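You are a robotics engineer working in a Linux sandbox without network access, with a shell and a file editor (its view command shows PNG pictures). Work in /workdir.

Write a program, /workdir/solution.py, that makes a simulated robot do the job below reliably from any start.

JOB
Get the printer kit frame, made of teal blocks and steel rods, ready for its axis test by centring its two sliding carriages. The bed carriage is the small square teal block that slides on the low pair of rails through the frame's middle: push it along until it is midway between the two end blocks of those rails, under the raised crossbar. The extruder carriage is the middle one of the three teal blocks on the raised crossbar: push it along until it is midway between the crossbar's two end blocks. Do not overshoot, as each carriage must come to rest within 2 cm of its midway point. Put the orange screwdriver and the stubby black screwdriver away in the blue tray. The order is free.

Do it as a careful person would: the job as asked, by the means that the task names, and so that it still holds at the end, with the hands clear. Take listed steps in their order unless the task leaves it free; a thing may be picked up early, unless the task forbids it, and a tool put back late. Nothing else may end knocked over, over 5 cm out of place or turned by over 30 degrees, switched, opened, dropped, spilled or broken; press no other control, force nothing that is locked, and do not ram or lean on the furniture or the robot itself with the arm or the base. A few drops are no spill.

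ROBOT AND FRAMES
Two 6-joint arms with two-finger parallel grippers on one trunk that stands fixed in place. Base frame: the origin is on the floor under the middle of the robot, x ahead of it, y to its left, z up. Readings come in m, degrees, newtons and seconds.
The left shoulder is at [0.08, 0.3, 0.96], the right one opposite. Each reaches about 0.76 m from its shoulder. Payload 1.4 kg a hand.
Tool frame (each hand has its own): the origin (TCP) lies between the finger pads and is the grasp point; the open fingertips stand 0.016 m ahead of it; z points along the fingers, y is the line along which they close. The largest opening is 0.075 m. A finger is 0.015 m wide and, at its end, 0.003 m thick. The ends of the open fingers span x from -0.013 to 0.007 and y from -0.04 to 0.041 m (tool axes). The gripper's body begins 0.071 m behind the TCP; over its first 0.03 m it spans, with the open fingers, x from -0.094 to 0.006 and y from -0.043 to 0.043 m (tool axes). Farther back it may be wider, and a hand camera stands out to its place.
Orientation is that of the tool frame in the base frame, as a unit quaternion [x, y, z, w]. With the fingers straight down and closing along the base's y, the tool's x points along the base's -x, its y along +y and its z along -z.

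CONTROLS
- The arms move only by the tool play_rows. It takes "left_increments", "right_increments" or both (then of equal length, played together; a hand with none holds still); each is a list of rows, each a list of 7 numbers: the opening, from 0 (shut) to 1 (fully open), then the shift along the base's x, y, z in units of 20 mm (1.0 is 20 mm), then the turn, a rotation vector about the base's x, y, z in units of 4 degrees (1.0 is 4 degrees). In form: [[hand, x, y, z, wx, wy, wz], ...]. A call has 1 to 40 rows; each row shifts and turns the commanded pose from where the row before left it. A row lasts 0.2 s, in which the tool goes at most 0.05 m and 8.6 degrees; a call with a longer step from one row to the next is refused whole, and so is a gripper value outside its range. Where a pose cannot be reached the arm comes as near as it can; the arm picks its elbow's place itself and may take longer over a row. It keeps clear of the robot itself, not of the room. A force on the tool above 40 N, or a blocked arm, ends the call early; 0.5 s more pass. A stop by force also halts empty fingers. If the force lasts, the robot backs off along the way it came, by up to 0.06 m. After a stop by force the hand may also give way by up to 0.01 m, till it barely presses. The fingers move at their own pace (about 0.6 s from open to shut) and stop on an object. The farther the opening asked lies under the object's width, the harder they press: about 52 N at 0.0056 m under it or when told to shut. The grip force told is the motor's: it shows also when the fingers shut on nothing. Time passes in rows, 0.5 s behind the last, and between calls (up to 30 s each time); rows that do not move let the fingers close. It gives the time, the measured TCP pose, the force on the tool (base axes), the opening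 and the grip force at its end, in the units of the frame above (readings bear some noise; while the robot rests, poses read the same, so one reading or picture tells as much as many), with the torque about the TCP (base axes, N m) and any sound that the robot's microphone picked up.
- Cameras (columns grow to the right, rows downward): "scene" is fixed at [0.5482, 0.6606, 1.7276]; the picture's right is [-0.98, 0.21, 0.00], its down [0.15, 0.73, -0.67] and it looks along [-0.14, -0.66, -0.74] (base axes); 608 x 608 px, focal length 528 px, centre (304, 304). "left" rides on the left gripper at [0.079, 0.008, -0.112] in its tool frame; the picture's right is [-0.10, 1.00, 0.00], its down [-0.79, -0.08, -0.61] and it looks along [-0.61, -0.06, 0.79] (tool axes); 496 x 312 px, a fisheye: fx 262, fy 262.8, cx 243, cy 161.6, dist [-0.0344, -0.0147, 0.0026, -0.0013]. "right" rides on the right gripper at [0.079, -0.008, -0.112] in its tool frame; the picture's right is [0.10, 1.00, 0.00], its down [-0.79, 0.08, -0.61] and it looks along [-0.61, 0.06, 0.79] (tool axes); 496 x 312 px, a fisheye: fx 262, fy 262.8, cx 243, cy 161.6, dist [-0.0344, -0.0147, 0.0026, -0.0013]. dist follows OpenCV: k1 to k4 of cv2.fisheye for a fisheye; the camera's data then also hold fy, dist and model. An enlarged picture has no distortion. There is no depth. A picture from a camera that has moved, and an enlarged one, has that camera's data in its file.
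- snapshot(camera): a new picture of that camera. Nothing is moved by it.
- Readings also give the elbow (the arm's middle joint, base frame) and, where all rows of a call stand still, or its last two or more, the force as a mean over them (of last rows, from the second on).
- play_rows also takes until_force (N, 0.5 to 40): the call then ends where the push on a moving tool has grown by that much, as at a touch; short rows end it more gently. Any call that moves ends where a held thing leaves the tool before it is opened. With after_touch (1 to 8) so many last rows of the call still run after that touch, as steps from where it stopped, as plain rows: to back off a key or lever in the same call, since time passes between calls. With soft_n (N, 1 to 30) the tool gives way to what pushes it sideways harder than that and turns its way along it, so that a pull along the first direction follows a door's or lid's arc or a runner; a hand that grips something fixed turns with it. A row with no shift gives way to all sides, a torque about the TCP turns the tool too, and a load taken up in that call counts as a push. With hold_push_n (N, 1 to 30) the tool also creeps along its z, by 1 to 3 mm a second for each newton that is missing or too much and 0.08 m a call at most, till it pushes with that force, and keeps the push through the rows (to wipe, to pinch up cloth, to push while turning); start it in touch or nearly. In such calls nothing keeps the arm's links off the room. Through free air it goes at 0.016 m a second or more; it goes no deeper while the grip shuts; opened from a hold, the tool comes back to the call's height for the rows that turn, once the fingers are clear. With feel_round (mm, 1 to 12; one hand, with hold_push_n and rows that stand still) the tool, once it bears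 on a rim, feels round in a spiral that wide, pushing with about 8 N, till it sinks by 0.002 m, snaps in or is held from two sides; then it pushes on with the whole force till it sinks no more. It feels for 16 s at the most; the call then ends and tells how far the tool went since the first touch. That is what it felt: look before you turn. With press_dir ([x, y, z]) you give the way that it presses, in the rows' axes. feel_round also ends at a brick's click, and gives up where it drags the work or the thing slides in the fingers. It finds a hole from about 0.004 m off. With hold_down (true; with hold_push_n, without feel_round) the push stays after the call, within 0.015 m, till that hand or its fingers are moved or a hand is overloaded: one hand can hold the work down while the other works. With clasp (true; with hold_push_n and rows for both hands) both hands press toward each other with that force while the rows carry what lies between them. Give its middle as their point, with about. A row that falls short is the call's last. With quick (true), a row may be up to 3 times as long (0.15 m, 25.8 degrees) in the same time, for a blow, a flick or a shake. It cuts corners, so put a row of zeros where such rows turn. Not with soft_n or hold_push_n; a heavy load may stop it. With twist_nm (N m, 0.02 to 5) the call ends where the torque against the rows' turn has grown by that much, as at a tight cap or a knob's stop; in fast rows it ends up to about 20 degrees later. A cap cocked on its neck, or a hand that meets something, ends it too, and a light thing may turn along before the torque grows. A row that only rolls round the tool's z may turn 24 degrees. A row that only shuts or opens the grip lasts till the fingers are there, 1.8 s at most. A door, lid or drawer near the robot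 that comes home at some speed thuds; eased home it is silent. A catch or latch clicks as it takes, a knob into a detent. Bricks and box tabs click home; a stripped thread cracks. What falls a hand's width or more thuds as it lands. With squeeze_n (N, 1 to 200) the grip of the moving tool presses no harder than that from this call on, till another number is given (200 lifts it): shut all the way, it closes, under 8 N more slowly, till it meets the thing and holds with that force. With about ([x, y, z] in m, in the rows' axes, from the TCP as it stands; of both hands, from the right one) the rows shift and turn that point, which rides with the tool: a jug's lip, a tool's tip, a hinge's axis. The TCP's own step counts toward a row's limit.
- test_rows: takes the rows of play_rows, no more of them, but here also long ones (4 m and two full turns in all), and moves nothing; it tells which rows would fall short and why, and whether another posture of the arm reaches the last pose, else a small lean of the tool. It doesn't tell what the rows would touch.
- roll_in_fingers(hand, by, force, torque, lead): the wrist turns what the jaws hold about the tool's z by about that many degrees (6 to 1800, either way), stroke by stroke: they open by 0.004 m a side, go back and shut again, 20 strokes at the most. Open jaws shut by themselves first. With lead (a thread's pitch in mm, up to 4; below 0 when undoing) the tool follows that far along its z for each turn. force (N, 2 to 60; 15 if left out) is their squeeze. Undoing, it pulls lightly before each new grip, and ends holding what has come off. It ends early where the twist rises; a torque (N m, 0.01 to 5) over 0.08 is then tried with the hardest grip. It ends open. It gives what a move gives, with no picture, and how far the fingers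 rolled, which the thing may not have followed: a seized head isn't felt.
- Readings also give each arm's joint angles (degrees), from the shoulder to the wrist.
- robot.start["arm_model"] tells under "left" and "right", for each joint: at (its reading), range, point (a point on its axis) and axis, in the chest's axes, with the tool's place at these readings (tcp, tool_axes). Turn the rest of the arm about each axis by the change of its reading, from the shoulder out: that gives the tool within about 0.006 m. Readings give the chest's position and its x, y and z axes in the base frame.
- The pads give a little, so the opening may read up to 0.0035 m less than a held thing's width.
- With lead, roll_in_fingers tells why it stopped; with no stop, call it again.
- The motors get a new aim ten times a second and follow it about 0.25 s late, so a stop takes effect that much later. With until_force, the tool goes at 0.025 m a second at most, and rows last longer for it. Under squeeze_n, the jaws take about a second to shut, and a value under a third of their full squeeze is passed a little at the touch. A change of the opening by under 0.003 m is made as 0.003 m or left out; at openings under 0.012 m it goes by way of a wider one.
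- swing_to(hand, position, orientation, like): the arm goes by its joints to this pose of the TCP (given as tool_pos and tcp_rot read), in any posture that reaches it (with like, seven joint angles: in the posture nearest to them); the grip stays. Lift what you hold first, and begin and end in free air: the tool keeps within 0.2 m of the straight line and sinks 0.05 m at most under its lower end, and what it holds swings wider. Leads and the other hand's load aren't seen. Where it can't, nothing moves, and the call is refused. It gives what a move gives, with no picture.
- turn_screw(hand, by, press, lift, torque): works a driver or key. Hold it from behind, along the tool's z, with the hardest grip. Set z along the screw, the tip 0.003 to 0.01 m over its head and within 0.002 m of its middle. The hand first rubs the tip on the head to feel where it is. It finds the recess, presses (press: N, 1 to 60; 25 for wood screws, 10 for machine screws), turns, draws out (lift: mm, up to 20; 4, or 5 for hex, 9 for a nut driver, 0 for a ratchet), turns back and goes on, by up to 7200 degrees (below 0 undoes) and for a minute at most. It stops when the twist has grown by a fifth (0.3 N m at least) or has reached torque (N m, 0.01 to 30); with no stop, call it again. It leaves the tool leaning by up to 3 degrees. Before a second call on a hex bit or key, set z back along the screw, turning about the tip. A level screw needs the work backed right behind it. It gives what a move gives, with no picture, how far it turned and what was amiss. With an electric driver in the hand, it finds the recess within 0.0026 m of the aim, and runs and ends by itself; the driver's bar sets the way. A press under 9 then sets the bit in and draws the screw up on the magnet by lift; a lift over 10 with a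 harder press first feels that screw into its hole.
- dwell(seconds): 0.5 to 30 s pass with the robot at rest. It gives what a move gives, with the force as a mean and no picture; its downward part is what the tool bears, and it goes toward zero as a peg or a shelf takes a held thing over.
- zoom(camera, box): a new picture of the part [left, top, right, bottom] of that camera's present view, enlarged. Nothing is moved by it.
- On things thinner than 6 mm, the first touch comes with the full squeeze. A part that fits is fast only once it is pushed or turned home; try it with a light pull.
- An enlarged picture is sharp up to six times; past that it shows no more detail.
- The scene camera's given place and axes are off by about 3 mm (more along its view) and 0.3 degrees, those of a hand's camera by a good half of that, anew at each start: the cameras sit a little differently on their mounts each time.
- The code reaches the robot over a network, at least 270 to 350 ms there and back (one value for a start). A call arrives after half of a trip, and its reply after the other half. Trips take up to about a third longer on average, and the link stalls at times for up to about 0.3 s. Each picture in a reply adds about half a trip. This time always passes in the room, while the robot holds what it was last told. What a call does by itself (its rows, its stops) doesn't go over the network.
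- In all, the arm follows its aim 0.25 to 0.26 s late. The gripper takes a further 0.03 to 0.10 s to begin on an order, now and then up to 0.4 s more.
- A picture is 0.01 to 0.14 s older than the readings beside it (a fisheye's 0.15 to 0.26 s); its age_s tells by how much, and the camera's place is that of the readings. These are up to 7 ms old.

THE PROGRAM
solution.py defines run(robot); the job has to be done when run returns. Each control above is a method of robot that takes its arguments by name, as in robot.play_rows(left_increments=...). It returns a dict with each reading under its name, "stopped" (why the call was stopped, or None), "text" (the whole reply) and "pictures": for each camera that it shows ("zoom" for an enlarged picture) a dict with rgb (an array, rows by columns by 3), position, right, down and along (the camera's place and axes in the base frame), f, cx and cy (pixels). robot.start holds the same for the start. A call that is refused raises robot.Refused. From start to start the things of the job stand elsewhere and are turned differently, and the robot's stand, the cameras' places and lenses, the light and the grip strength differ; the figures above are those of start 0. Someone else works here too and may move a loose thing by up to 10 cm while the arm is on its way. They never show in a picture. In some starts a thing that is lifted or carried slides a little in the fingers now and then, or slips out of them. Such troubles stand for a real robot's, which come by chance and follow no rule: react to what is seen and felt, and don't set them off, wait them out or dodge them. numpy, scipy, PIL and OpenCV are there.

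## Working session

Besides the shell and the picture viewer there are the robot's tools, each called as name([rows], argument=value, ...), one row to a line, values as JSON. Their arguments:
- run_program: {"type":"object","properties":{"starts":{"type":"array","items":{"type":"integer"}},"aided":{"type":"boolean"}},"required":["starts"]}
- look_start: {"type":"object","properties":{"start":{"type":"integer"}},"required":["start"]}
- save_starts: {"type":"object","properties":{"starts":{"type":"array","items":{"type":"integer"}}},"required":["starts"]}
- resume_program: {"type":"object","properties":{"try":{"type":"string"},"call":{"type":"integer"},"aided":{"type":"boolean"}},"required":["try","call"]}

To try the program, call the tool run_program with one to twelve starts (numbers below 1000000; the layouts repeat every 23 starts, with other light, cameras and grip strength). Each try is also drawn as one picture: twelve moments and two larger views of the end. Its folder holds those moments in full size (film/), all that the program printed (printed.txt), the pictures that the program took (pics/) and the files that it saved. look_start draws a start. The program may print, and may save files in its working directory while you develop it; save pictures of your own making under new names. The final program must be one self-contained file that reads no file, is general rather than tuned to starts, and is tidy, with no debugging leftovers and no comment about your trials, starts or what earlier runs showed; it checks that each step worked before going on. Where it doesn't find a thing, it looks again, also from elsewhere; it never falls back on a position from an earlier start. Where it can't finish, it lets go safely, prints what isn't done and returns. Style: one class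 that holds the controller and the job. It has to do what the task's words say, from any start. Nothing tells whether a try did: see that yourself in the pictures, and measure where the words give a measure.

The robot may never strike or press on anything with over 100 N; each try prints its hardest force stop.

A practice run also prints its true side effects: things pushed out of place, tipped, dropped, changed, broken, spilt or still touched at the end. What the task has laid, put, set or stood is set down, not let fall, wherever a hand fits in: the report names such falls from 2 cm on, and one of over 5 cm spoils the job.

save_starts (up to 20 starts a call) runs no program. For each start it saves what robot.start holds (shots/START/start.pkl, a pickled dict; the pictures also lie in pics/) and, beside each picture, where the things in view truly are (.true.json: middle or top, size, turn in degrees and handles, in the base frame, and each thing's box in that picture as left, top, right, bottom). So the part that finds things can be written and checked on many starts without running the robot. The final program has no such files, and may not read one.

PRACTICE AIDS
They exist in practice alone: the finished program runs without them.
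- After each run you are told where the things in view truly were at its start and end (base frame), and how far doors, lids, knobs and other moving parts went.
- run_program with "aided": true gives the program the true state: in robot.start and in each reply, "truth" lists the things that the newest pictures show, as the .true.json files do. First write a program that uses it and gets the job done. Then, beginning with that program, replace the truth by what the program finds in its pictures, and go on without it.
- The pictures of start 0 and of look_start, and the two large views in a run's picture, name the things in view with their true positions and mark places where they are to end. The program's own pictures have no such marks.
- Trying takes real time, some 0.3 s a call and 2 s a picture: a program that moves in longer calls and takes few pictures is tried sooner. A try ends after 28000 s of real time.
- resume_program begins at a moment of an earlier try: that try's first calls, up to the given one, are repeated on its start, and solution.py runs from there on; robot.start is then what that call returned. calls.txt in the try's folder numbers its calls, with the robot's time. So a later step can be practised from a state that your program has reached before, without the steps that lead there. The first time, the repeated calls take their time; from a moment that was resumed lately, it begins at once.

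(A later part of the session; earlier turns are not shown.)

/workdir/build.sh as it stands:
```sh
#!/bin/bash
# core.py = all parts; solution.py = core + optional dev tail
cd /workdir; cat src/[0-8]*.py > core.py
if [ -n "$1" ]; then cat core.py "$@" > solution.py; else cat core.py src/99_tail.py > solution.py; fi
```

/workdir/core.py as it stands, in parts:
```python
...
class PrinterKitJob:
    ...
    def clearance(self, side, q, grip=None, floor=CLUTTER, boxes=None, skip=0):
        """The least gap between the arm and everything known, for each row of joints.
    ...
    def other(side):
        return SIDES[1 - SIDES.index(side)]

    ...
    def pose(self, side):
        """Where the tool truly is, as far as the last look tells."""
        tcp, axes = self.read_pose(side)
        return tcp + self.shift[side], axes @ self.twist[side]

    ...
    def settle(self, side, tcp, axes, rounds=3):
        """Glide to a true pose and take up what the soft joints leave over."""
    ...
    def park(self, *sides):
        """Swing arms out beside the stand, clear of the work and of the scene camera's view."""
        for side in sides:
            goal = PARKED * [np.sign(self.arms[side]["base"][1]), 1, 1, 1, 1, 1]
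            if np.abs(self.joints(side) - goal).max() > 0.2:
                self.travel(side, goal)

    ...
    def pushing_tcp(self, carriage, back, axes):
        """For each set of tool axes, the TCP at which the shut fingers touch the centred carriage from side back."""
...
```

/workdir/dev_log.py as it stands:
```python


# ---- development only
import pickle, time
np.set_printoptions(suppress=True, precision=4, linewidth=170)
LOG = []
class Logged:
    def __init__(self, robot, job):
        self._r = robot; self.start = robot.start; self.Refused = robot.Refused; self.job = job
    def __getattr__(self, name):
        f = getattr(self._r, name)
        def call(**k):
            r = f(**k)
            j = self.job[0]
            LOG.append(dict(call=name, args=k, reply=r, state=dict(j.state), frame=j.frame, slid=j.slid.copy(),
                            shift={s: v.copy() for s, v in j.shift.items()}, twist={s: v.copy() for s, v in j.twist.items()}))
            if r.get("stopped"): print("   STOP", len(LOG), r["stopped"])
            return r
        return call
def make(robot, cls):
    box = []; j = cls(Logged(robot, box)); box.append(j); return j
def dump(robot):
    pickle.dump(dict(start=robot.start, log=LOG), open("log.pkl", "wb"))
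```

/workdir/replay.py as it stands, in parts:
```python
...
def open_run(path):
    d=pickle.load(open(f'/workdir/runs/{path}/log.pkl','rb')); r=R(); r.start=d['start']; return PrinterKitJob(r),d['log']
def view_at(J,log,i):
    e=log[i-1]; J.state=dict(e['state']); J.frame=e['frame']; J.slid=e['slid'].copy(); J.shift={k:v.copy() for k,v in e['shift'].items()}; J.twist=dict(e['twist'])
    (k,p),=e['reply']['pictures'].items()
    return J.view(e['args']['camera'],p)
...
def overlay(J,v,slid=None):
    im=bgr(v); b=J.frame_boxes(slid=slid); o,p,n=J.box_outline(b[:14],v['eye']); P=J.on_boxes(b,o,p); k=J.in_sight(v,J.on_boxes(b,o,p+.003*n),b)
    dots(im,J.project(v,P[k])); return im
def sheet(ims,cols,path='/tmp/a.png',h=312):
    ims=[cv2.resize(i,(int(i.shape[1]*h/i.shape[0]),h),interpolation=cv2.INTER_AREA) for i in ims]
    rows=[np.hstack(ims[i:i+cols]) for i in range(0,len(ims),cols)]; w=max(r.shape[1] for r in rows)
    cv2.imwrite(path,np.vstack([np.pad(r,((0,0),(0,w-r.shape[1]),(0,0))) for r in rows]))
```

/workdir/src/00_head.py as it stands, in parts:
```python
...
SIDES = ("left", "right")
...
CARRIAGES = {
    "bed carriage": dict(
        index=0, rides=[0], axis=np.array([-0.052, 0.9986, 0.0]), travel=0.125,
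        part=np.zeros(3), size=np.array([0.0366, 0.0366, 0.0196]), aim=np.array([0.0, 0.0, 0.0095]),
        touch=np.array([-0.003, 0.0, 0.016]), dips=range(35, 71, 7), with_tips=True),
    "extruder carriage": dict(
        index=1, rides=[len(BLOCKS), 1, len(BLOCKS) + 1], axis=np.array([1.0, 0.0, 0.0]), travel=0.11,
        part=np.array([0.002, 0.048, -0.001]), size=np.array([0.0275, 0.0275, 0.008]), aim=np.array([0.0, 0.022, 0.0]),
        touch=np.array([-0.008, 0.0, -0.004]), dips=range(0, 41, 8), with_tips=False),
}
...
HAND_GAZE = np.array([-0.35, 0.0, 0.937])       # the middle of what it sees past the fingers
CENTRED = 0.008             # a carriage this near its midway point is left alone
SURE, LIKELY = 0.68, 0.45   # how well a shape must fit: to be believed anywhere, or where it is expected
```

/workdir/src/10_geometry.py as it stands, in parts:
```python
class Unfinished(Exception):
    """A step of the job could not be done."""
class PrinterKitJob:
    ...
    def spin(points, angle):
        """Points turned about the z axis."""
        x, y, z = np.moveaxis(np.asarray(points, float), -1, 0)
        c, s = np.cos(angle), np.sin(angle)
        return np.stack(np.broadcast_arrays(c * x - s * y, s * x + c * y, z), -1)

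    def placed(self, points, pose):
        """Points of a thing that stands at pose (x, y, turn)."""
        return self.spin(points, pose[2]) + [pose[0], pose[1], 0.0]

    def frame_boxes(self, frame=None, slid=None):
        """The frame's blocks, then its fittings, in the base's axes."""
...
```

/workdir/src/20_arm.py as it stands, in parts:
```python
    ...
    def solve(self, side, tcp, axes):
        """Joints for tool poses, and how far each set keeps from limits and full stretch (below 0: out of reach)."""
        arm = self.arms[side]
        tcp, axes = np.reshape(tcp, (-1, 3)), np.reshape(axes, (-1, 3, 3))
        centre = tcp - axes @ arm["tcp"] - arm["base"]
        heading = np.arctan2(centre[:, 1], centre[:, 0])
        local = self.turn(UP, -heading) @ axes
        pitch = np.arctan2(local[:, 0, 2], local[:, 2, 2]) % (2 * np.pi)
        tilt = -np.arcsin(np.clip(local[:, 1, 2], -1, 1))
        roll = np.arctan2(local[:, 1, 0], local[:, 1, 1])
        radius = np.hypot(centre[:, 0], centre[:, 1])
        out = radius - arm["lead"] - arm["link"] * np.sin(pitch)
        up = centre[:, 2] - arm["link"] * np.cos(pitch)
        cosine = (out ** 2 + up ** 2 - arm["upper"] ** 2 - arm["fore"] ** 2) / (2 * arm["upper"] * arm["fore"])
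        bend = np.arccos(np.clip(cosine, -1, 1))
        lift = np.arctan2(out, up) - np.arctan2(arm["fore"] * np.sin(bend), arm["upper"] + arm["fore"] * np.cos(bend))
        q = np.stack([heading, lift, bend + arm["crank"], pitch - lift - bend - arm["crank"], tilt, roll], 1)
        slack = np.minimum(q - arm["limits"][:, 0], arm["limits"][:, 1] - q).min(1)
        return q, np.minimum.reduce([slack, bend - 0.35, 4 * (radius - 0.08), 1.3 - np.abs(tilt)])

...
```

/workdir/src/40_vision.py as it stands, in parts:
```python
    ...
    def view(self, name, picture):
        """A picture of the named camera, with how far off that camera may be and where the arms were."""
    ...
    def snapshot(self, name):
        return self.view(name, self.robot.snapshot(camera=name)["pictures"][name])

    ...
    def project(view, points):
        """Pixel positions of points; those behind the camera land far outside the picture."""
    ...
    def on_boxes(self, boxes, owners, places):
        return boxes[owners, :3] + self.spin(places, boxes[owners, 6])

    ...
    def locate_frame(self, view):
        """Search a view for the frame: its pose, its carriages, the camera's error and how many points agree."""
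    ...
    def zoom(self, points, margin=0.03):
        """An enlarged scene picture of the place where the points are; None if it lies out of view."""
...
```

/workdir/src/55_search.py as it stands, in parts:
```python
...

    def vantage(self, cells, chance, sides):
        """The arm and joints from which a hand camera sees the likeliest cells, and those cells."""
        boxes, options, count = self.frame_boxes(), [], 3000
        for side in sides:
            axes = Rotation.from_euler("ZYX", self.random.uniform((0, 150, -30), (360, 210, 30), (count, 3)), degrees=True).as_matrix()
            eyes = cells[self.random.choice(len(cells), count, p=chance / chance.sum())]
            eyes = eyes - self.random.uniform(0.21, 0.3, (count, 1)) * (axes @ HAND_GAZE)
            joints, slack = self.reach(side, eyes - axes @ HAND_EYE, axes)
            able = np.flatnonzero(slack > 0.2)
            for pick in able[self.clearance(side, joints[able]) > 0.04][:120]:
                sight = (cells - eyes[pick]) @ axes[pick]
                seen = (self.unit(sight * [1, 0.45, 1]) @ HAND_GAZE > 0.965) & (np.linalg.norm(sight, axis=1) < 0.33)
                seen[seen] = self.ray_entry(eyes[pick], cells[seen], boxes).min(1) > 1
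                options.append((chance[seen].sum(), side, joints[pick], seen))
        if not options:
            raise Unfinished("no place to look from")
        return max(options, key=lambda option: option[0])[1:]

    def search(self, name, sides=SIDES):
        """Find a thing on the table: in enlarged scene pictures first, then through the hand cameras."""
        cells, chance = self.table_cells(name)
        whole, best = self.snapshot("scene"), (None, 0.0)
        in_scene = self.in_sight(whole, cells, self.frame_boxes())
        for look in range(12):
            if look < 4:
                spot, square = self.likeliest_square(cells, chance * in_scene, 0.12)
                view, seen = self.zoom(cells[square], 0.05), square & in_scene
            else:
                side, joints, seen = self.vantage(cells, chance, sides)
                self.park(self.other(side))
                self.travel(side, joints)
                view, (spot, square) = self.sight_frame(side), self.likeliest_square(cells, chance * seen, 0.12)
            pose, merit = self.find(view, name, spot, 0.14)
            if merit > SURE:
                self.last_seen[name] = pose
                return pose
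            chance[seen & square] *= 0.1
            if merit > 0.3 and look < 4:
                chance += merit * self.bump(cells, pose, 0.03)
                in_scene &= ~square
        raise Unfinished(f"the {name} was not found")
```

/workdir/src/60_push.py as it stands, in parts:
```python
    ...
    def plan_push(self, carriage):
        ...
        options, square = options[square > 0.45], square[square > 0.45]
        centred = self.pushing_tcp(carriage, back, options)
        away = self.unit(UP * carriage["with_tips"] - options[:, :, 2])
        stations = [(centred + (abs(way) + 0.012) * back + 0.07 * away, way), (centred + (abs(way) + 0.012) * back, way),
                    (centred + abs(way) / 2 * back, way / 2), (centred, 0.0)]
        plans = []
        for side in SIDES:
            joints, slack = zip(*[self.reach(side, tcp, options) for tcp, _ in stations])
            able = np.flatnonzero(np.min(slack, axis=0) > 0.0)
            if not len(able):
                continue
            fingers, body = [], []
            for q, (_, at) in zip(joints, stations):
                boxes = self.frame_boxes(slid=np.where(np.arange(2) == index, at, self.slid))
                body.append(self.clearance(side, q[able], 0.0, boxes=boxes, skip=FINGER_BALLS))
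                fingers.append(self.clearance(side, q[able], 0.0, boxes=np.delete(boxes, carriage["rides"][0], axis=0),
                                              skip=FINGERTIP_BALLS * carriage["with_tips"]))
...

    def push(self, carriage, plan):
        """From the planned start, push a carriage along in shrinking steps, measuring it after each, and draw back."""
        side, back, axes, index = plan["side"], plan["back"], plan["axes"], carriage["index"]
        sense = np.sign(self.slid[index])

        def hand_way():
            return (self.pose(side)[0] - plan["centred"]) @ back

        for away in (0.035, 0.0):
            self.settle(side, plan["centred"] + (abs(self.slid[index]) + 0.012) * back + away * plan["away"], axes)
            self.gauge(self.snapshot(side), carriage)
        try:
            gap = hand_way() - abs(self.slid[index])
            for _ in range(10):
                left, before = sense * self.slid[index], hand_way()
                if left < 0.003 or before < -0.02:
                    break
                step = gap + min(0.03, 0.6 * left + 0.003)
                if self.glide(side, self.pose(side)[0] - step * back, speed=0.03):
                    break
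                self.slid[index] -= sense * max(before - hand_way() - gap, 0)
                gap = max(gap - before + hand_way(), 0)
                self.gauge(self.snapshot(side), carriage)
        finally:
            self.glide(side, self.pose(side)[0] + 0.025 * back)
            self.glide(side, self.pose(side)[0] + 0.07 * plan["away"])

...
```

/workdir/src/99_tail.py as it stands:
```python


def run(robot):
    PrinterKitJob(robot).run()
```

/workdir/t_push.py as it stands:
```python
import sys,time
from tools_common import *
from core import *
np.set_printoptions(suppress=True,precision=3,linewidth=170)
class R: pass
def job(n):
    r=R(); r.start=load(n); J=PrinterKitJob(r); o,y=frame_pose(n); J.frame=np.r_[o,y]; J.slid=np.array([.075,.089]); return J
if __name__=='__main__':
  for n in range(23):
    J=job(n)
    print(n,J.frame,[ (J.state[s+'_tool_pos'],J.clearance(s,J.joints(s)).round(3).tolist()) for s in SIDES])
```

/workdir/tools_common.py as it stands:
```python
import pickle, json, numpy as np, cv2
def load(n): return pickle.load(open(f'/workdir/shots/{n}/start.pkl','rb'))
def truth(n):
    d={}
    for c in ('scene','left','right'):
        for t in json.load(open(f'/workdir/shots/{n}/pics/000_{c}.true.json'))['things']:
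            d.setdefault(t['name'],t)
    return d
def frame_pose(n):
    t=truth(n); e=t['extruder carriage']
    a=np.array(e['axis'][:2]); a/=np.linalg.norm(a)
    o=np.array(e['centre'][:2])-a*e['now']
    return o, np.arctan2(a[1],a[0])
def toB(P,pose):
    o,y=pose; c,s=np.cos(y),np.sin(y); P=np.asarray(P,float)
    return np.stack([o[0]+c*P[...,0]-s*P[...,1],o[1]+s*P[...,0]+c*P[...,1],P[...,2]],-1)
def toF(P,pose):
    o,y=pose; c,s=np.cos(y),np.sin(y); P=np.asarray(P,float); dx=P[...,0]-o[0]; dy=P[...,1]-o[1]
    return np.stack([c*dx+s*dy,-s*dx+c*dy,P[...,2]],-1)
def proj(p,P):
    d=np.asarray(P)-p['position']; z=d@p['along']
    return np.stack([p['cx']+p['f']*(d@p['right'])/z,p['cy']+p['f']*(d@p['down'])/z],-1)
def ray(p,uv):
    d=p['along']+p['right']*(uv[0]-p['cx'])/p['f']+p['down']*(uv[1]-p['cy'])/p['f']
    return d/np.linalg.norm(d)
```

```bash
cd /workdir && cat > dev_trace.py <<'E'
import traceback
TRACE = []
def note(*a):
    TRACE.append(f"{len(LOG):3d} " + " ".join(str(x) for x in a))
def mm(x): return np.round(np.asarray(x) * 1000).astype(int).tolist()
def fpose(p): return None if p is None else mm(p[:2]) + [int(round(np.degrees(p[2]))) % 360]
class Traced(PrinterKitJob):
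    def hs(self, s):
        return f"sh{mm(self.shift[s])} tw{np.degrees(Rotation.from_matrix(self.twist[s]).as_rotvec()).round(1).tolist()}"
    def register(self, view, slid, doubt):
        v, f = super().register(view, slid, doubt)
        self._fit = f"{f['met']}/{f['due']} e{np.degrees(f['error'][:3]).round(1).tolist()}{mm(f['error'][3:])} sd{mm(f['left'][3:])} slid{mm(f['slid'])}+-{np.round(f['doubt']*1000,1).tolist()}"
        return v, f
    def sight_frame(self, side):
        r = super().sight_frame(side); note("sight", side[0], self._fit, self.hs(side)); return r
    def gauge(self, view, carriage):
        b = mm(self.slid); r = super().gauge(view, carriage); note("gauge", view["name"][0], carriage["index"], r, b, "->", mm(self.slid), self._fit); return r
    def find_tool(self, view, tool, spot, reach=0.15, **k):
        p, m = super().find_tool(view, tool, spot, reach, **k); LOG[-1].setdefault("finds", []).append((tool["colour"], spot, reach, p, m, {x: view[x] for x in ("eye", "axes", "arms")}))
        note("tool", view["name"][0], tool["colour"], mm(spot[:2]), reach, fpose(p), round(float(m), 2)); return p, m
    def find_tray(self, view, spot, *a):
        r = super().find_tray(view, spot, *a); note("tray", view["name"][0], mm(spot[:2]), fpose(r[0]), round(float(r[1]), 2), np.degrees(r[2][:3]).round(1).tolist(), mm(r[2][3:])); return r
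    def glide(self, side, tcp, axes=None, *a, **k):
        p0 = self.pose(side)[0]; r = super().glide(side, tcp, axes, *a, **k)
        note("  glide", side[0], mm(tcp - p0), "off", mm(self.pose(side)[0] - tcp), "z", mm(self.pose(side)[0][2]), "F", np.round(self.state[side + "_ft_force"]).astype(int).tolist(), r or ""); return r
    def travel(self, side, goal, *a, **k):
        r = super().travel(side, goal, *a, **k); note("travel", side[0], mm(self.pose(side)[0]), "t", round(self.state["clock"])); return r
    def set_grip(self, side, grip):
        super().set_grip(side, grip); note("grip", side[0], round(grip, 2), mm(self.state[side + "_opening"]), self.state[side + "_grip_force"])
    def plan_push(self, c):
        p = super().plan_push(c); note("PUSH", c["index"], p["side"], np.round(p.get("dbg", 0), 3)); return p
    def plan_grasp(self, name):
        p = super().plan_grasp(name); note("GRASP", name, p["side"], p["own_axes"][:, 2].round(2), p["own_axes"][0, 0].round(1), mm(p.get("dbg", 0))); return p
def run(robot):
    J = make(robot, Traced)
    try:
        J.run()
    except Exception:
        note(traceback.format_exc()); print(traceback.format_exc()[-600:])
    finally:
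        note("END", J.state["clock"], {k: fpose(p) for k, p in J.last_seen.items()}, mm(J.slid))
        open("trace.txt", "w").write("\n".join(TRACE) + "\n"); dump(robot)
E
./build.sh dev_log.py dev_trace.py && python3 -c "import solution"
```

```text
(no output)
```

run_program(starts=[12,21])

```text
start 12: the program ran to its end; ended at 62 s after 36 calls; force stops 0; side effects: none; picture: runs/006_start12/film.png
truly, at the start (base frame, m): black stubby screwdriver middle [0.544, -0.218, 0.753], turned -45.0 degrees; finished parts tray middle [0.303, 0.054, 0.754], turned 142.0 degrees; orange screwdriver middle [0.438, -0.113, 0.748], turned -45.0 degrees; bed carriage middle [0.667, 0.047, 0.824], slid to -0.075 (shut -0.125, open 0.12); extruder carriage middle [0.775, 0.076, 1.031], slid to 0.1 (shut -0.085, open 0.115); teal hex driver middle [0.356, 0.295, 0.747], turned -122.0 degrees; orange pulley bag middle [0.377, 0.333, 0.751], turned -44.0 degrees; spare nut bag middle [0.335, 0.261, 0.749], turned -45.0 degrees; long screw bag middle [0.48, 0.337, 0.75], turned -45.0 degrees; steel nut bag middle [0.466, 0.18, 0.752], turned -45.0 degrees; inner tension screw middle [0.527, 0.161, 0.821], turned to 0.0 degrees (shut 0.0, open 1080.0); inner tension plunger middle [0.532, 0.156, 0.821], slid to 0.0 (shut 0.0, open 0.002); print spatula middle [0.34, 0.463, 0.776], turned -155.0 degrees; long black screw middle [0.553, 0.363, 0.743], turned -46.0 degrees; filament offcut middle [0.569, 0.279, 0.741], turned -45.0 degrees; motor screw bag middle [0.54, 0.423, 0.75], turned -45.0 degrees
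truly, at the end (base frame, m): black stubby screwdriver middle [0.544, -0.218, 0.753], turned -45.0 degrees; finished parts tray middle [0.303, 0.054, 0.754], turned 142.0 degrees; orange screwdriver middle [0.438, -0.113, 0.748], turned -45.0 degrees; bed carriage middle [0.726, -0.006, 0.824], slid to 0.0043 (shut -0.125, open 0.12); extruder carriage middle [0.775, 0.076, 1.03], slid to 0.1 (shut -0.085, open 0.115); extruder lead middle [0.769, 0.095, 0.928]; cross gantry middle [0.707, -0.011, 1.028], slid to -0.0012 (shut -0.1, open 0.1); printer kit frame middle [0.734, -0.011, 1.002], turned -45.0 degrees; extruder cable bundle middle [0.779, 0.049, 0.816], turned -110.0 degrees; outer tension plunger middle [0.544, 0.17, 0.821], slid to 0.0 (shut 0.0, open 0.002); inner tension plunger middle [0.532, 0.156, 0.821], slid to 0.0 (shut 0.0, open 0.002); bed cable bundle middle [0.706, 0.218, 0.75], turned -38.0 degrees; bed motor lead middle [0.615, 0.197, 0.75]; tweezer arm middle [0.632, 0.269, 0.743], turned to -0.0 degrees (shut 0.0, open 11.0); tweezers middle [0.623, 0.268, 0.744], turned -133.0 degrees; blue pliers middle [0.581, 0.085, 0.745], turned -45.0 degrees
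truly, parts that move: bed carriage slides from -125 (shut) to 120 (open) mm: -75 at the start, -75 to 4.3 on the way, 4.3 at the end; extruder carriage slides from -85 (shut) to 115 (open) mm: 100 at the start, 100 to 100 on the way, 100 at the end; inner tension screw turns from 0 (shut) to 1080 (open) degrees: 0 at the start, 0 to 0 on the way, 0 at the end; inner tension plunger slides from 0 (shut) to 2 (open) mm: 0 at the start, 0 to 0 on the way, 0 at the end; guide book cover turns from 0 (shut) to 175 (open) degrees: -0 at the start, -0 to -0 on the way, -0 at the end; tape lock slides from 0 (shut) to 7 (open) mm: 0 at the start, 0 to 0 on the way, 0 at the end; pliers handle turns from 0 (shut) to 24 (open) degrees: -0 at the start, -0 to -0 on the way, -0 at the end; cross gantry slides from -100 (shut) to 100 (open) mm: -0.6 at the start, -1.2 to -0.6 on the way, -1.2 at the end
Traceback (most recent call last):
  File "solution.py", line 1284, in run
    J.run()
    ~~~~~^^
  File "solution.py", line 1220, in run
    self.centre(name)
    ~~~~~~~~~~~^^^^^^
  File "solution.py", line 1022, in centre
    raise Unfinished(f"it rests about {abs(self.slid[index]) * 100:.1f} cm from its midway point")
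<run_path>.Unfinished: it rests about 8.9 cm from its midway point

start 21: the program ran to its end; ended at 42 s after 20 calls; force stops 0; side effects: none; picture: runs/006_start21/film.png
truly, at the start (base frame, m): black stubby screwdriver middle [0.33, -0.539, 0.753], turned -90.0 degrees; finished parts tray middle [0.342, 0.017, 0.754], turned 91.0 degrees; orange screwdriver middle [0.33, -0.389, 0.748], turned -90.0 degrees; bed carriage middle [0.605, -0.439, 0.824], slid to -0.075 (shut -0.125, open 0.12); extruder carriage middle [0.702, -0.494, 1.031], slid to 0.1 (shut -0.085, open 0.115); gantry motor lead middle [0.436, -0.479, 0.867]; tape measure middle [0.361, -0.854, 0.754], turned -162.0 degrees; tape hook middle [0.355, -0.876, 0.754], slid to -0.0 (shut 0.0, open 0.5); maroon nut driver middle [0.5, -0.772, 0.758], turned -46.0 degrees; gantry cable bundle middle [0.489, -0.507, 0.75], turned -94.0 degrees; plate cleaner spray trigger middle [0.75, 0.36, 0.92], turned to -0.0 degrees (shut 0.0, open 20.0); feed key middle [0.382, -0.921, 0.771], slid to -0.0 (shut 0.0, open 0.002); sponge middle [0.615, 0.565, 0.756]; large hex key middle [0.527, -0.638, 0.743], turned -70.0 degrees; heat key middle [0.405, -0.921, 0.771], slid to -0.0 (shut 0.0, open 0.002); printed wheel middle [0.408, -0.951, 0.875], turned -90.0 degrees
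truly, at the end (base frame, m): black stubby screwdriver middle [0.33, -0.539, 0.753], turned -90.0 degrees; finished parts tray middle [0.342, 0.017, 0.754], turned 91.0 degrees; orange screwdriver middle [0.33, -0.389, 0.748], turned -90.0 degrees; bed carriage middle [0.608, -0.502, 0.824], slid to -0.012 (shut -0.125, open 0.12); extruder carriage middle [0.702, -0.494, 1.03], slid to 0.1 (shut -0.085, open 0.115); printer kit frame middle [0.611, -0.527, 1.002], turned -90.0 degrees; extruder lead middle [0.711, -0.476, 0.928]; extruder cable bundle middle [0.686, -0.517, 0.816], turned -155.0 degrees; gantry motor lead middle [0.436, -0.478, 0.867]; lift cable bundle middle [0.553, -0.511, 0.75], turned -1.0 degrees; blue pliers middle [0.571, -0.35, 0.745], turned -90.0 degrees; pliers handle middle [0.533, -0.353, 0.745], turned to -0.0 degrees (shut 0.0, open 24.0); cross gantry middle [0.592, -0.507, 1.028], slid to -0.0011 (shut -0.1, open 0.1); inner tension screw middle [0.586, -0.259, 0.821], turned to 0.0 degrees (shut 0.0, open 1080.0); outer tension screw middle [0.604, -0.258, 0.821], turned to 0.0 degrees (shut 0.0, open 1080.0); gantry cable bundle middle [0.489, -0.507, 0.75], turned -94.0 degrees
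truly, parts that move: bed carriage slides from -125 (shut) to 120 (open) mm: -75 at the start, -75 to -12 on the way, -12 at the end; extruder carriage slides from -85 (shut) to 115 (open) mm: 100 at the start, 100 to 100 on the way, 100 at the end; tape hook slides from 0 (shut) to 500 (open) mm: -0 at the start, -0 to -0 on the way, -0 at the end; plate cleaner spray trigger turns from 0 (shut) to 20 (open) degrees: -0 at the start, -0 to -0 on the way, -0 at the end; feed key slides from 0 (shut) to 2 (open) mm: -0 at the start, -0 to -0 on the way, -0 at the end; heat key slides from 0 (shut) to 2 (open) mm: -0 at the start, -0 to -0 on the way, -0 at the end; print key slides from 0 (shut) to 2 (open) mm: -0 at the start, -0 to -0 on the way, -0 at the end; inner tension screw turns from 0 (shut) to 1080 (open) degrees: 0 at the start, 0 to 0 on the way, 0 at the end
ile "solution.py", line 1284, in run
    J.run()
    ~~~~~^^
  File "solution.py", line 1220, in run
    self.centre(name)
    ~~~~~~~~~~~^^^^^^
  File "solution.py", line 1009, in centre
    plan, before = self.plan_push(carriage), self.slid[index]
                   ~~~~~~~~~~~~~~^^^^^^^^^^
  File "solution.py", line 1278, in plan_push
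    p = super().plan_push(c); note("PUSH", c["index"], p["side"], np.round(p.get("dbg", 0), 3)); return p
  File "solution.py", line 974, in plan_push
    raise Unfinished("neither hand can get behind it")
<run_path>.Unfinished: neither hand can get behind it
```

```bash
cd /workdir && grep -v '^  ' runs/006_start12/trace.txt | head -0; cut -c1-200 runs/006_start12/trace.txt | head -48; cut -c1-200 runs/006_start21/trace.txt | head -24; cat > show.py <<'E'
from replay import *
import sys
run=sys.argv[1]; J,log=open_run(run); ims=[]
J.scene_error=J.locate_frame(J.view('scene',J.robot.start['pictures']['scene']))['error'] if any(log[int(a)-1]['args']['camera']=='scene' for a in sys.argv[2:]) else np.zeros(6)
for a in sys.argv[2:]:
    i=int(a); v=view_at(J,log,i); v2,fit=J.register(v,J.slid,.012); im=overlay(J,v2,fit['slid'])
    for col,spot,reach,p,m,vv in log[i-1].get('finds',[]):
        if p is not None:
            q=J.project(dict(v,**vv),J.placed(np.array([[-.02,0,.75],[.05,0,.75]]),p)).astype(int); cv2.arrowedLine(im,tuple(q[0].tolist()),tuple(q[1].tolist()),(0,255,0),1); cv2.putText(im,f'{m:.2f}',tuple(q[1].tolist()),0,.45,(0,255,0),1)
    cv2.putText(im,f"{i} {fit['met']}/{fit['due']}",(2,14),0,.5,(0,255,255),1); ims.append(im)
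sheet(ims,3 if len(ims)!=4 else 2,h=340)
E
python3 show.py 006_start12 $(grep -E 'gauge' runs/006_start12/trace.txt | awk '{print $1}' | tail -9)
```

```text
  1 travel l [62, 561, 948] t 6
  2 travel r [61, -560, 949] t 10
  2 PUSH 0 left [0.014 0.031 0.203 0.969]
  3 grip l 0.0 0 39.0
  4 travel l [587, 90, 907] t 20
  5 gauge l 0 True [74, 89] -> [75, 89] 132/178 e[2.9, 0.3, -2.6][-6, 7, -14] sd[1, 1, 1] slid[75, 96]+-[1.8, 4.0]
  6   glide l [21, -11, -21] off [0, 0, 1] z 872 F [-5, 3, 0] 
  7 gauge l 0 True [75, 89] -> [75, 89] 104/160 e[0.8, -1.4, -0.1][-1, 0, -2] sd[1, 1, 1] slid[75, 93]+-[2.2, 5.1]
  8   glide l [13, -2, -31] off [0, -3, 2] z 841 F [-8, 3, 0] 
  9   glide l [0, 3, -2] off [1, -3, 1] z 841 F [0, -1, 0] 
 10   glide l [-1, 3, -1] off [1, 1, 0] z 839 F [-6, 1, 0] 
 11 gauge l 0 True [75, 89] -> [76, 89] 92/149 e[-0.1, -0.2, -0.4][-1, -3, 0] sd[1, 2, 1] slid[76, 89]+-[2.1, 12.0]
 12   glide l [30, -27, 0] off [-5, 10, -7] z 832 F [-9, 5, 1] 
 13 gauge l 0 True [56, 89] -> [56, 89] 86/148 e[0.1, 0.0, 0.0][-1, 6, 1] sd[1, 2, 1] slid[56, 89]+-[2.5, 12.0]
 14   glide l [22, -20, 0] off [0, 0, -1] z 832 F [-9, 5, -1] 
 15 gauge l 0 True [26, 89] -> [32, 89] 98/149 e[-0.3, 0.1, -0.3][-4, 4, -1] sd[1, 2, 1] slid[32, 89]+-[2.3, 12.0]
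 16   glide l [16, -15, 0] off [0, 0, 0] z 832 F [-10, 5, 0] 
 17 gauge l 0 True [9, 89] -> [10, 89] 90/147 e[0.1, -0.0, -0.1][-1, 0, 1] sd[2, 2, 2] slid[10, 89]+-[2.6, 12.0]
 18   glide l [6, -6, 0] off [-1, 2, 0] z 832 F [-7, 5, 2] 
 19 gauge l 0 True [3, 89] -> [3, 89] 91/147 e[-0.0, 0.0, 0.1][-1, 0, 0] sd[2, 2, 2] slid[3, 89]+-[2.7, 12.0]
 20   glide l [4, -3, 0] off [-3, 3, 0] z 833 F [-1, 2, 3] 
 21 gauge l 0 True [3, 89] -> [3, 89] 88/147 e[0.1, 0.0, -0.0][0, 0, -1] sd[2, 2, 2] slid[3, 89]+-[2.6, 12.0]
 22   glide l [-19, 17, 0] off [7, -11, 0] z 832 F [14, -5, 1] 
 23   glide l [-24, 5, 66] off [1, 3, -7] z 891 F [9, -2, 0] 
 24 gauge l 0 True [3, 89] -> [2, 89] 111/159 e[0.1, -0.3, 0.1][5, -3, -4] sd[1, 2, 1] slid[2, 90]+-[2.3, 10.8]
 24 PUSH 1 left [0.026 0.049 0.207 0.876]
 25 grip l 0.0 0 38.9
 26 travel l [705, 168, 1040] t 50
 27 gauge l 1 False [2, 89] -> [2, 89] 103/120 e[0.2, -0.0, -1.0][6, -4, -2] sd[1, 1, 1] slid[2, 106]+-[12.0, 12.0]
 27 PUSH 1 left [0.026 0.049 0.207 0.876]
 28 grip l 0.0 0 38.6
 29 travel l [709, 171, 1022] t 54
 30 gauge l 1 False [2, 89] -> [2, 89] 113/132 e[0.2, 0.4, -0.6][7, -6, 1] sd[1, 1, 1] slid[2, 98]+-[12.0, 11.9]
 30 PUSH 1 left [0.026 0.049 0.207 0.876]
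 31 grip l 0.0 0 38.8
 32 travel l [709, 173, 1022] t 58
 33 gauge l 1 False [2, 89] -> [2, 89] 105/131 e[0.3, 0.4, -0.6][7, -6, 1] sd[1, 1, 1] slid[2, 106]+-[12.0, 11.9]
 33 PUSH 1 left [0.026 0.049 0.207 0.876]
 34 grip l 0.0 0 38.3
 35 travel l [710, 174, 1022] t 62
 36 gauge l 1 False [2, 89] -> [2, 89] 105/127 e[0.2, 0.4, -0.6][8, -6, 1] sd[1, 1, 1] slid[2, 89]+-[12.0, 11.9]
 36 Traceback (most recent call last):
  File "solution.py", line 1284, in run
    J.run()
    ~~~~~^^
  File "solution.py", line 1220, in run
    self.centre(name)
    ~~~~~~~~~~~^^^^^^
  1 travel l [62, 562, 951] t 5
  2 travel r [61, -561, 948] t 9
  2 PUSH 0 right [0.02  0.03  0.615 0.941]
  3 grip r 0.0 0 39.9
  4 travel r [583, -346, 906] t 22
  5 gauge r 0 True [75, 91] -> [76, 91] 153/231 e[0.4, -2.8, -0.9][2, 13, -1] sd[1, 1, 1] slid[76, 91]+-[2.3, 12.0]
  6   glide r [8, -27, -35] off [-1, -1, 1] z 871 F [-10, 0, 1] 
  7 gauge r 0 True [76, 91] -> [75, 91] 124/197 e[0.0, -0.2, -0.3][0, 0, 0] sd[1, 1, 1] slid[75, 91]+-[2.5, 12.0]
  8   glide r [9, -9, -34] off [2, 0, 4] z 841 F [-4, 1, 0] 
  9   glide r [-2, 0, -4] off [4, -1, 2] z 839 F [4, 1, 3] 
 10   glide r [-4, 1, -2] off [4, -1, 2] z 839 F [4, 1, 2] 
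 11 gauge r 0 True [75, 91] -> [74, 91] 101/168 e[-0.1, 0.3, 0.1][0, 1, 1] sd[1, 1, 1] slid[74, 91]+-[3.4, 12.0]
 12   glide r [3, -42, 0] off [0, 16, 0] z 839 F [-8, 4, 1] 
 13 gauge r 0 True [60, 91] -> [56, 91] 91/148 e[0.1, -0.0, 0.3][1, -1, 0] sd[1, 1, 1] slid[56, 91]+-[2.7, 12.0]
 14   glide r [2, -30, 0] off [0, 1, 0] z 839 F [-7, 5, 2] 
 15 gauge r 0 True [26, 91] -> [19, 91] 83/146 e[0.2, 0.0, 0.1][-1, 0, 1] sd[1, 1, 1] slid[23, 91]+-[3.6, 12.0]
 16   glide r [1, -15, 0] off [0, 0, 0] z 843 F [-5, 4, 2] 
 17 gauge r 0 True [5, 91] -> [0, 91] 87/146 e[0.4, 0.3, 0.2][-1, -2, 1] sd[1, 2, 1] slid[1, 91]+-[3.5, 12.0]
 18   glide r [-2, 25, 0] off [2, -20, 0] z 844 F [4, 0, 2] 
 19   glide r [-15, 19, 66] off [-10, 3, -24] z 886 F [-1, -1, -3] 
 20 gauge r 0 True [0, 91] -> [5, 91] 122/187 e[-0.0, 0.4, -0.8][3, -3, -1] sd[2, 1, 1] slid[5, 91]+-[2.8, 12.0]
 20 Traceback (most recent call last):
  File "solution.py", line 1284, in run
    J.run()
```

View /tmp/a.png

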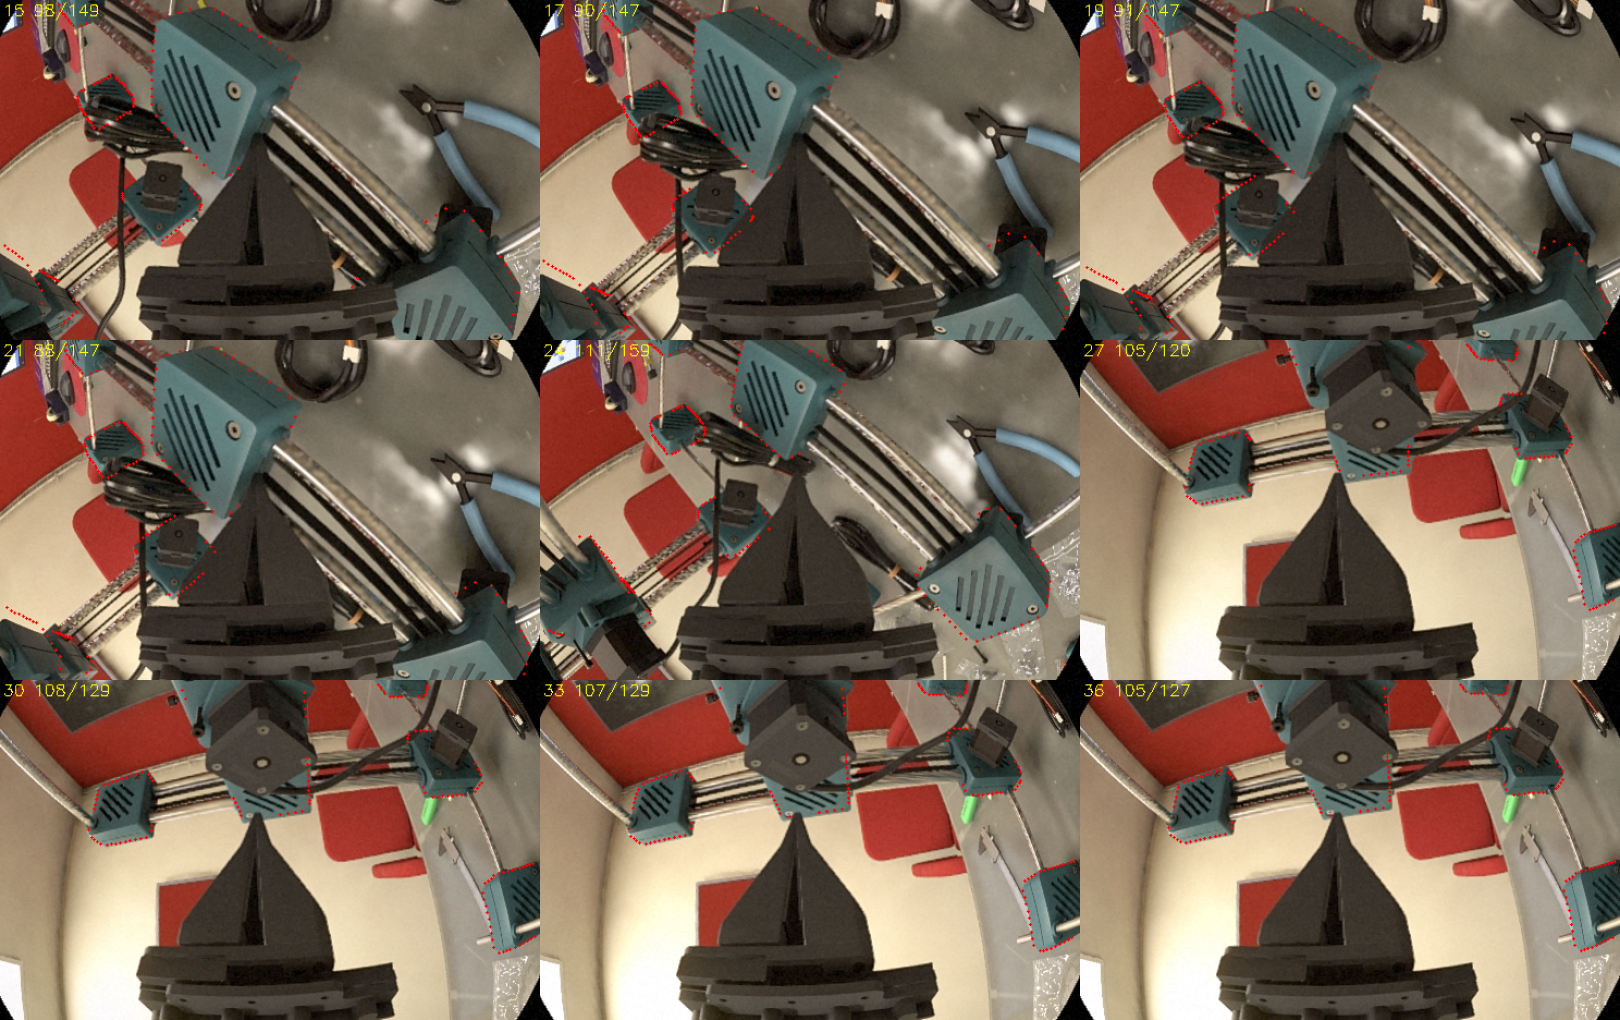

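```bash
cd /workdir && cat > /tmp/q.py <<'E'
import sys; sys.path.insert(0,'/workdir')
from t_things import *
J,log=open_run('006_start21'); view_at(J,log,20); print(J.frame,frame_pose(21),J.shift,J.slid)
c=CARRIAGES['extruder carriage']; back=J.spin(c['axis'],J.frame[2]); way=J.slid[1]
for roll,nm in ((90,'a'),(270,'b'),(0,'c'),(180,'d')):
  for a in (35,40,45,50,54,58,62):
    ax=Rotation.from_euler("ZYZ",[[-90+a,90,roll]],degrees=True).as_matrix()
    if roll in (90,270) and ax[0,:,0]@back>0: continue
    t=J.pushing_tcp(c,back,ax); st=t+(way+.012)*back; q,sl=J.reach('right',st,ax)
    cen=st[0]-J.shift['right']-ax[0]@J.arms['right']['tcp']-J.arms['right']['base']
    print(roll,a,ax[0,:,0].round(2),(toF(t[0],(J.frame[:2],J.frame[2]))*1000).round(),'wrist',np.linalg.norm(cen).round(3),sl.round(2),np.degrees(q[0]).round(),J.clearance('right',q,0.,skip=24).round(3))
E
python3 /tmp/q.py
```

```text
[ 0.609 -0.489  0.009] (array([ 0.602, -0.494]), np.float64(0.0)) {'left': array([0., 0., 0.]), 'right': array([0.001, 0.01 , 0.005])} [0.    0.091]
270 35 [-0.82 -0.57  0.  ] [  57.   49. 1023.] wrist 0.651 [-0.35] [  1.  84.  14.  -8.  56. -90.] [0.045]
270 40 [-0.77 -0.64  0.  ] [  58.   48. 1023.] wrist 0.638 [-0.35] [  1.  84.  14.  -8.  51. -90.] [0.041]
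270 45 [-0.71 -0.71  0.  ] [  60.   48. 1023.] wrist 0.627 [-0.35] [ -0.  84.  14.  -8.  45. -90.] [0.037]
270 50 [-0.64 -0.77  0.  ] [  61.   48. 1023.] wrist 0.615 [-0.35] [ -1.  84.  14.  -7.  39. -90.] [0.031]
270 54 [-0.59 -0.81  0.  ] [  61.   48. 1023.] wrist 0.606 [-0.12] [ -2.  77.  27. -14.  34. -90.] [0.027]
270 58 [-0.53 -0.85  0.  ] [  73.   48. 1023.] wrist 0.609 [-0.25] [ -2.  81.  19. -10.  30. -90.] [0.022]
270 62 [-0.47 -0.88  0.  ] [  78.   48. 1023.] wrist 0.606 [-0.1] [ -3.  77.  28. -15.  25. -90.] [0.014]
0 35 [-0. -0. -1.] [  62.   53. 1015.] wrist 0.625 [-0.35] [-1. 80. 14. -4. 54. -0.] [0.029]
0 40 [ 0. -0. -1.] [  63.   53. 1015.] wrist 0.615 [-0.35] [-2. 80. 14. -3. 48. -0.] [0.022]
0 45 [ 0. -0. -1.] [  65.   54. 1015.] wrist 0.606 [-0.12] [ -2.  73.  27. -10.  43.  -0.] [0.015]
0 50 [ 0. -0. -1.] [  75.   54. 1015.] wrist 0.607 [-0.16] [-3. 74. 25. -9. 37. -0.] [0.008]
0 54 [ 0. -0. -1.] [  81.   54. 1015.] wrist 0.606 [-0.15] [-4. 74. 25. -9. 32. -0.] [0.003]
0 58 [ 0. -0. -1.] [  83.   54. 1015.] wrist 0.603 [-0.04] [ -5.  71.  31. -12.  27.  -0.] [-0.003]
0 62 [ 0. -0. -1.] [  95.   55. 1015.] wrist 0.61 [-0.35] [-6. 80. 14. -3. 22. -0.] [-0.009]
180 35 [0. 0. 1.] [  62.   53. 1031.] wrist 0.618 [-1.08] [ -1.  88.  14. -11.  54. 180.] [0.028]
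180 40 [-0.  0.  1.] [  63.   53. 1031.] wrist 0.608 [-1.08] [ -2.  82.  25. -17.  48. 180.] [0.022]
180 45 [-0.  0.  1.] [  65.   54. 1031.] wrist 0.599 [-1.08] [ -2.  76.  38. -24.  43. 180.] [0.015]
180 50 [-0.  0.  1.] [  75.   54. 1031.] wrist 0.6 [-1.08] [ -3.  76.  37. -23.  37. 180.] [0.008]
180 54 [-0.  0.  1.] [  81.   54. 1031.] wrist 0.599 [-1.08] [ -4.  76.  37. -23.  32. 180.] [0.003]
180 58 [-0.  0.  1.] [  83.   54. 1031.] wrist 0.596 [-1.08] [ -5.  74.  41. -25.  27. 180.] [-0.003]
180 62 [-0.  0.  1.] [  95.   55. 1031.] wrist 0.603 [-1.08] [ -6.  78.  33. -21.  22. 180.] [-0.009]
```

```bash
cd /workdir && python3 - <<'E'
p='src/00_head.py'; s=open(p).read()
s=s.replace("index=0, rides=[0],","index=0, ends=[2, 3], rides=[0],").replace("index=1, rides=","index=1, ends=[4, 5], rides=")
s=s.replace("aim=np.array([0.0, 0.022, 0.0]),\n        touch=np.array([-0.008, 0.0, -0.004]), dips=range(0, 41, 8)","aim=np.array([0.0, 0.0275, 0.0]),\n        touch=np.array([0.007, 0.0, -0.012]), dips=range(-8, 25, 8)")
s=s.replace("CENTRED = 0.008 ","CENTRED = 0.01  ")
open(p,'w').write(s)
p='src/60_push.py'; s=open(p).read()
s=s[:s.index('    def push(self')]+'''    def push(self, carriage):
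        """Push a carriage to its midway point with the shut fingers, in shrinking steps, and draw back."""
        plan, index = self.plan_push(carriage), carriage["index"]
        side, centred, back, axes = plan["side"], plan["centred"], plan["back"], plan["axes"]
        sense, way = np.sign(self.slid[index]), abs(self.slid[index])
        self.park(self.other(side))
        self.set_grip(side, 0.0)
        self.travel(side, plan["joints"])
        for away in (0.035, 0.0):
            self.sight_frame(side)
            self.settle(side, centred + (way + 0.012) * back + away * plan["away"], axes)
        try:
            for _ in range(8):
                self.sight_frame(side)
                left = (self.pose(side)[0] - centred) @ back
                if left < 0.002 or self.glide(side, centred + max(0.3 * left - 0.005, left - 0.04, 0) * back, axes, 0.03):
                    break
                self.slid[index] = sense * min(way, (self.pose(side)[0] - centred) @ back)
        finally:
            behind = self.pose(side)[0] + 0.015 * back
            self.settle(side, behind, axes, 2)
            self.settle(side, behind + 0.07 * plan["away"], axes, 2)

    def measure(self, carriage):
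        """Measure a carriage's way from its midway point: with the scene camera, or else with a hand's."""
        self.park(*SIDES)
        boxes = self.frame_boxes()[[carriage["index"], *carriage["ends"]]]
        view = self.zoom(boxes[:, :3], 0.06)
        corners = self.on_boxes(boxes, np.zeros(8, int), np.array(list(itertools.product((-1, 1), repeat=3))) * (boxes[0, 3:6] + 0.006))
        for _ in range(4):
            if self.gauge(view, carriage):
                return abs(self.slid[carriage["index"]])
            side, joints, _ = self.vantage(corners, np.ones(8), SIDES, 0)
            self.park(self.other(side))
            self.travel(side, joints)
            view = self.snapshot(side)
        raise Unfinished("no camera shows where it stands")

    def centre(self, name):
        """Push a carriage until a look shows it at its midway point."""
        carriage = CARRIAGES[name]
        for pushes in itertools.count():
            way = self.measure(carriage)
            if way <= CENTRED:
                return
            if pushes == 3:
                raise Unfinished(f"it rests {way * 100:.1f} cm from its midway point")
            self.push(carriage)
'''
s=s.replace("able = np.flatnonzero(np.min(slack, axis=0) > 0.0)","able = np.flatnonzero(np.min(slack, axis=0) > 0)")
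open(p,'w').write(s)
p='src/55_search.py'; s=open(p).read()
s=s.replace('''    def vantage(self, cells, chance, sides):
        """The arm and joints from which a hand camera sees the likeliest cells, and those cells."""''','''    def vantage(self, cells, chance, sides, least_dip):
        """The arm and joints from which a hand camera sees the likeliest cells, and those cells."""''')
s=s.replace('''Rotation.from_euler("ZYX", self.random.uniform((0, 150, -30), (360, 210, 30), (count, 3)), degrees=True).as_matrix()''','''Rotation.from_euler("ZYZ", self.random.uniform((0, 90 + least_dip, 0), (360, 180, 360), (count, 3)), degrees=True).as_matrix()''')
s=s.replace("self.vantage(cells, chance, sides)","self.vantage(cells, chance, sides, 55)")
open(p,'w').write(s)
p='src/20_arm.py'; s=open(p).read()
s=s.replace("bend - 0.35","bend - 0.25"); open(p,'w').write(s)
E
./build.sh dev_log.py dev_trace.py; python3 /tmp/p.py | grep ext
```

```text
0 ext l z [ 0.29 -0.96  0.  ] x [-1.  -0.3  0. ] q [  7.  51.  77. -38.  35. -90.] [0.028 0.058 0.301 0.956] 2 0.2 0.0
1 ext l z [ 0.29 -0.96  0.  ] x [-1.  -0.3  0. ] q [ -0.  50.  79. -39.  28. -90.] [0.028 0.058 0.298 0.956] 2 0.2 0.0
6 ext l z [ 0.48 -0.87  0.  ] x [-0.9 -0.5  0. ] q [ 19.  50.  79. -39.  35. -90.] [0.032 0.055 0.361 0.875] 2 0.1 0.0
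2 ext r z [ 0.51 -0.76 -0.41] x [-0.8 -0.6  0. ] q [  7.  45.  54.  36.  55. -51.] [0.034 0.044 0.292 0.829] 14 0.2 3.1
7 ext r z [ 0.56 -0.83  0.  ] x [-0.8 -0.6  0. ] q [  3.  55.  69. -34.  59. -90.] [0.033 0.053 0.263 0.829] 14 0.2 0.9
9 ext r z [ 0.61 -0.78 -0.14] x [-0.8 -0.6  0. ] q [  8.  49.  68. -11.  59. -76.] [0.035 0.048 0.27  0.788] 14 0.2 1.3
21 ext r z [ 0.76 -0.64  0.14] x [-0.6 -0.8  0. ] q [  5.  59.  72. -53.  45. -98.] [0.039 0.039 0.226 0.643] 12 0.1 1.4
```

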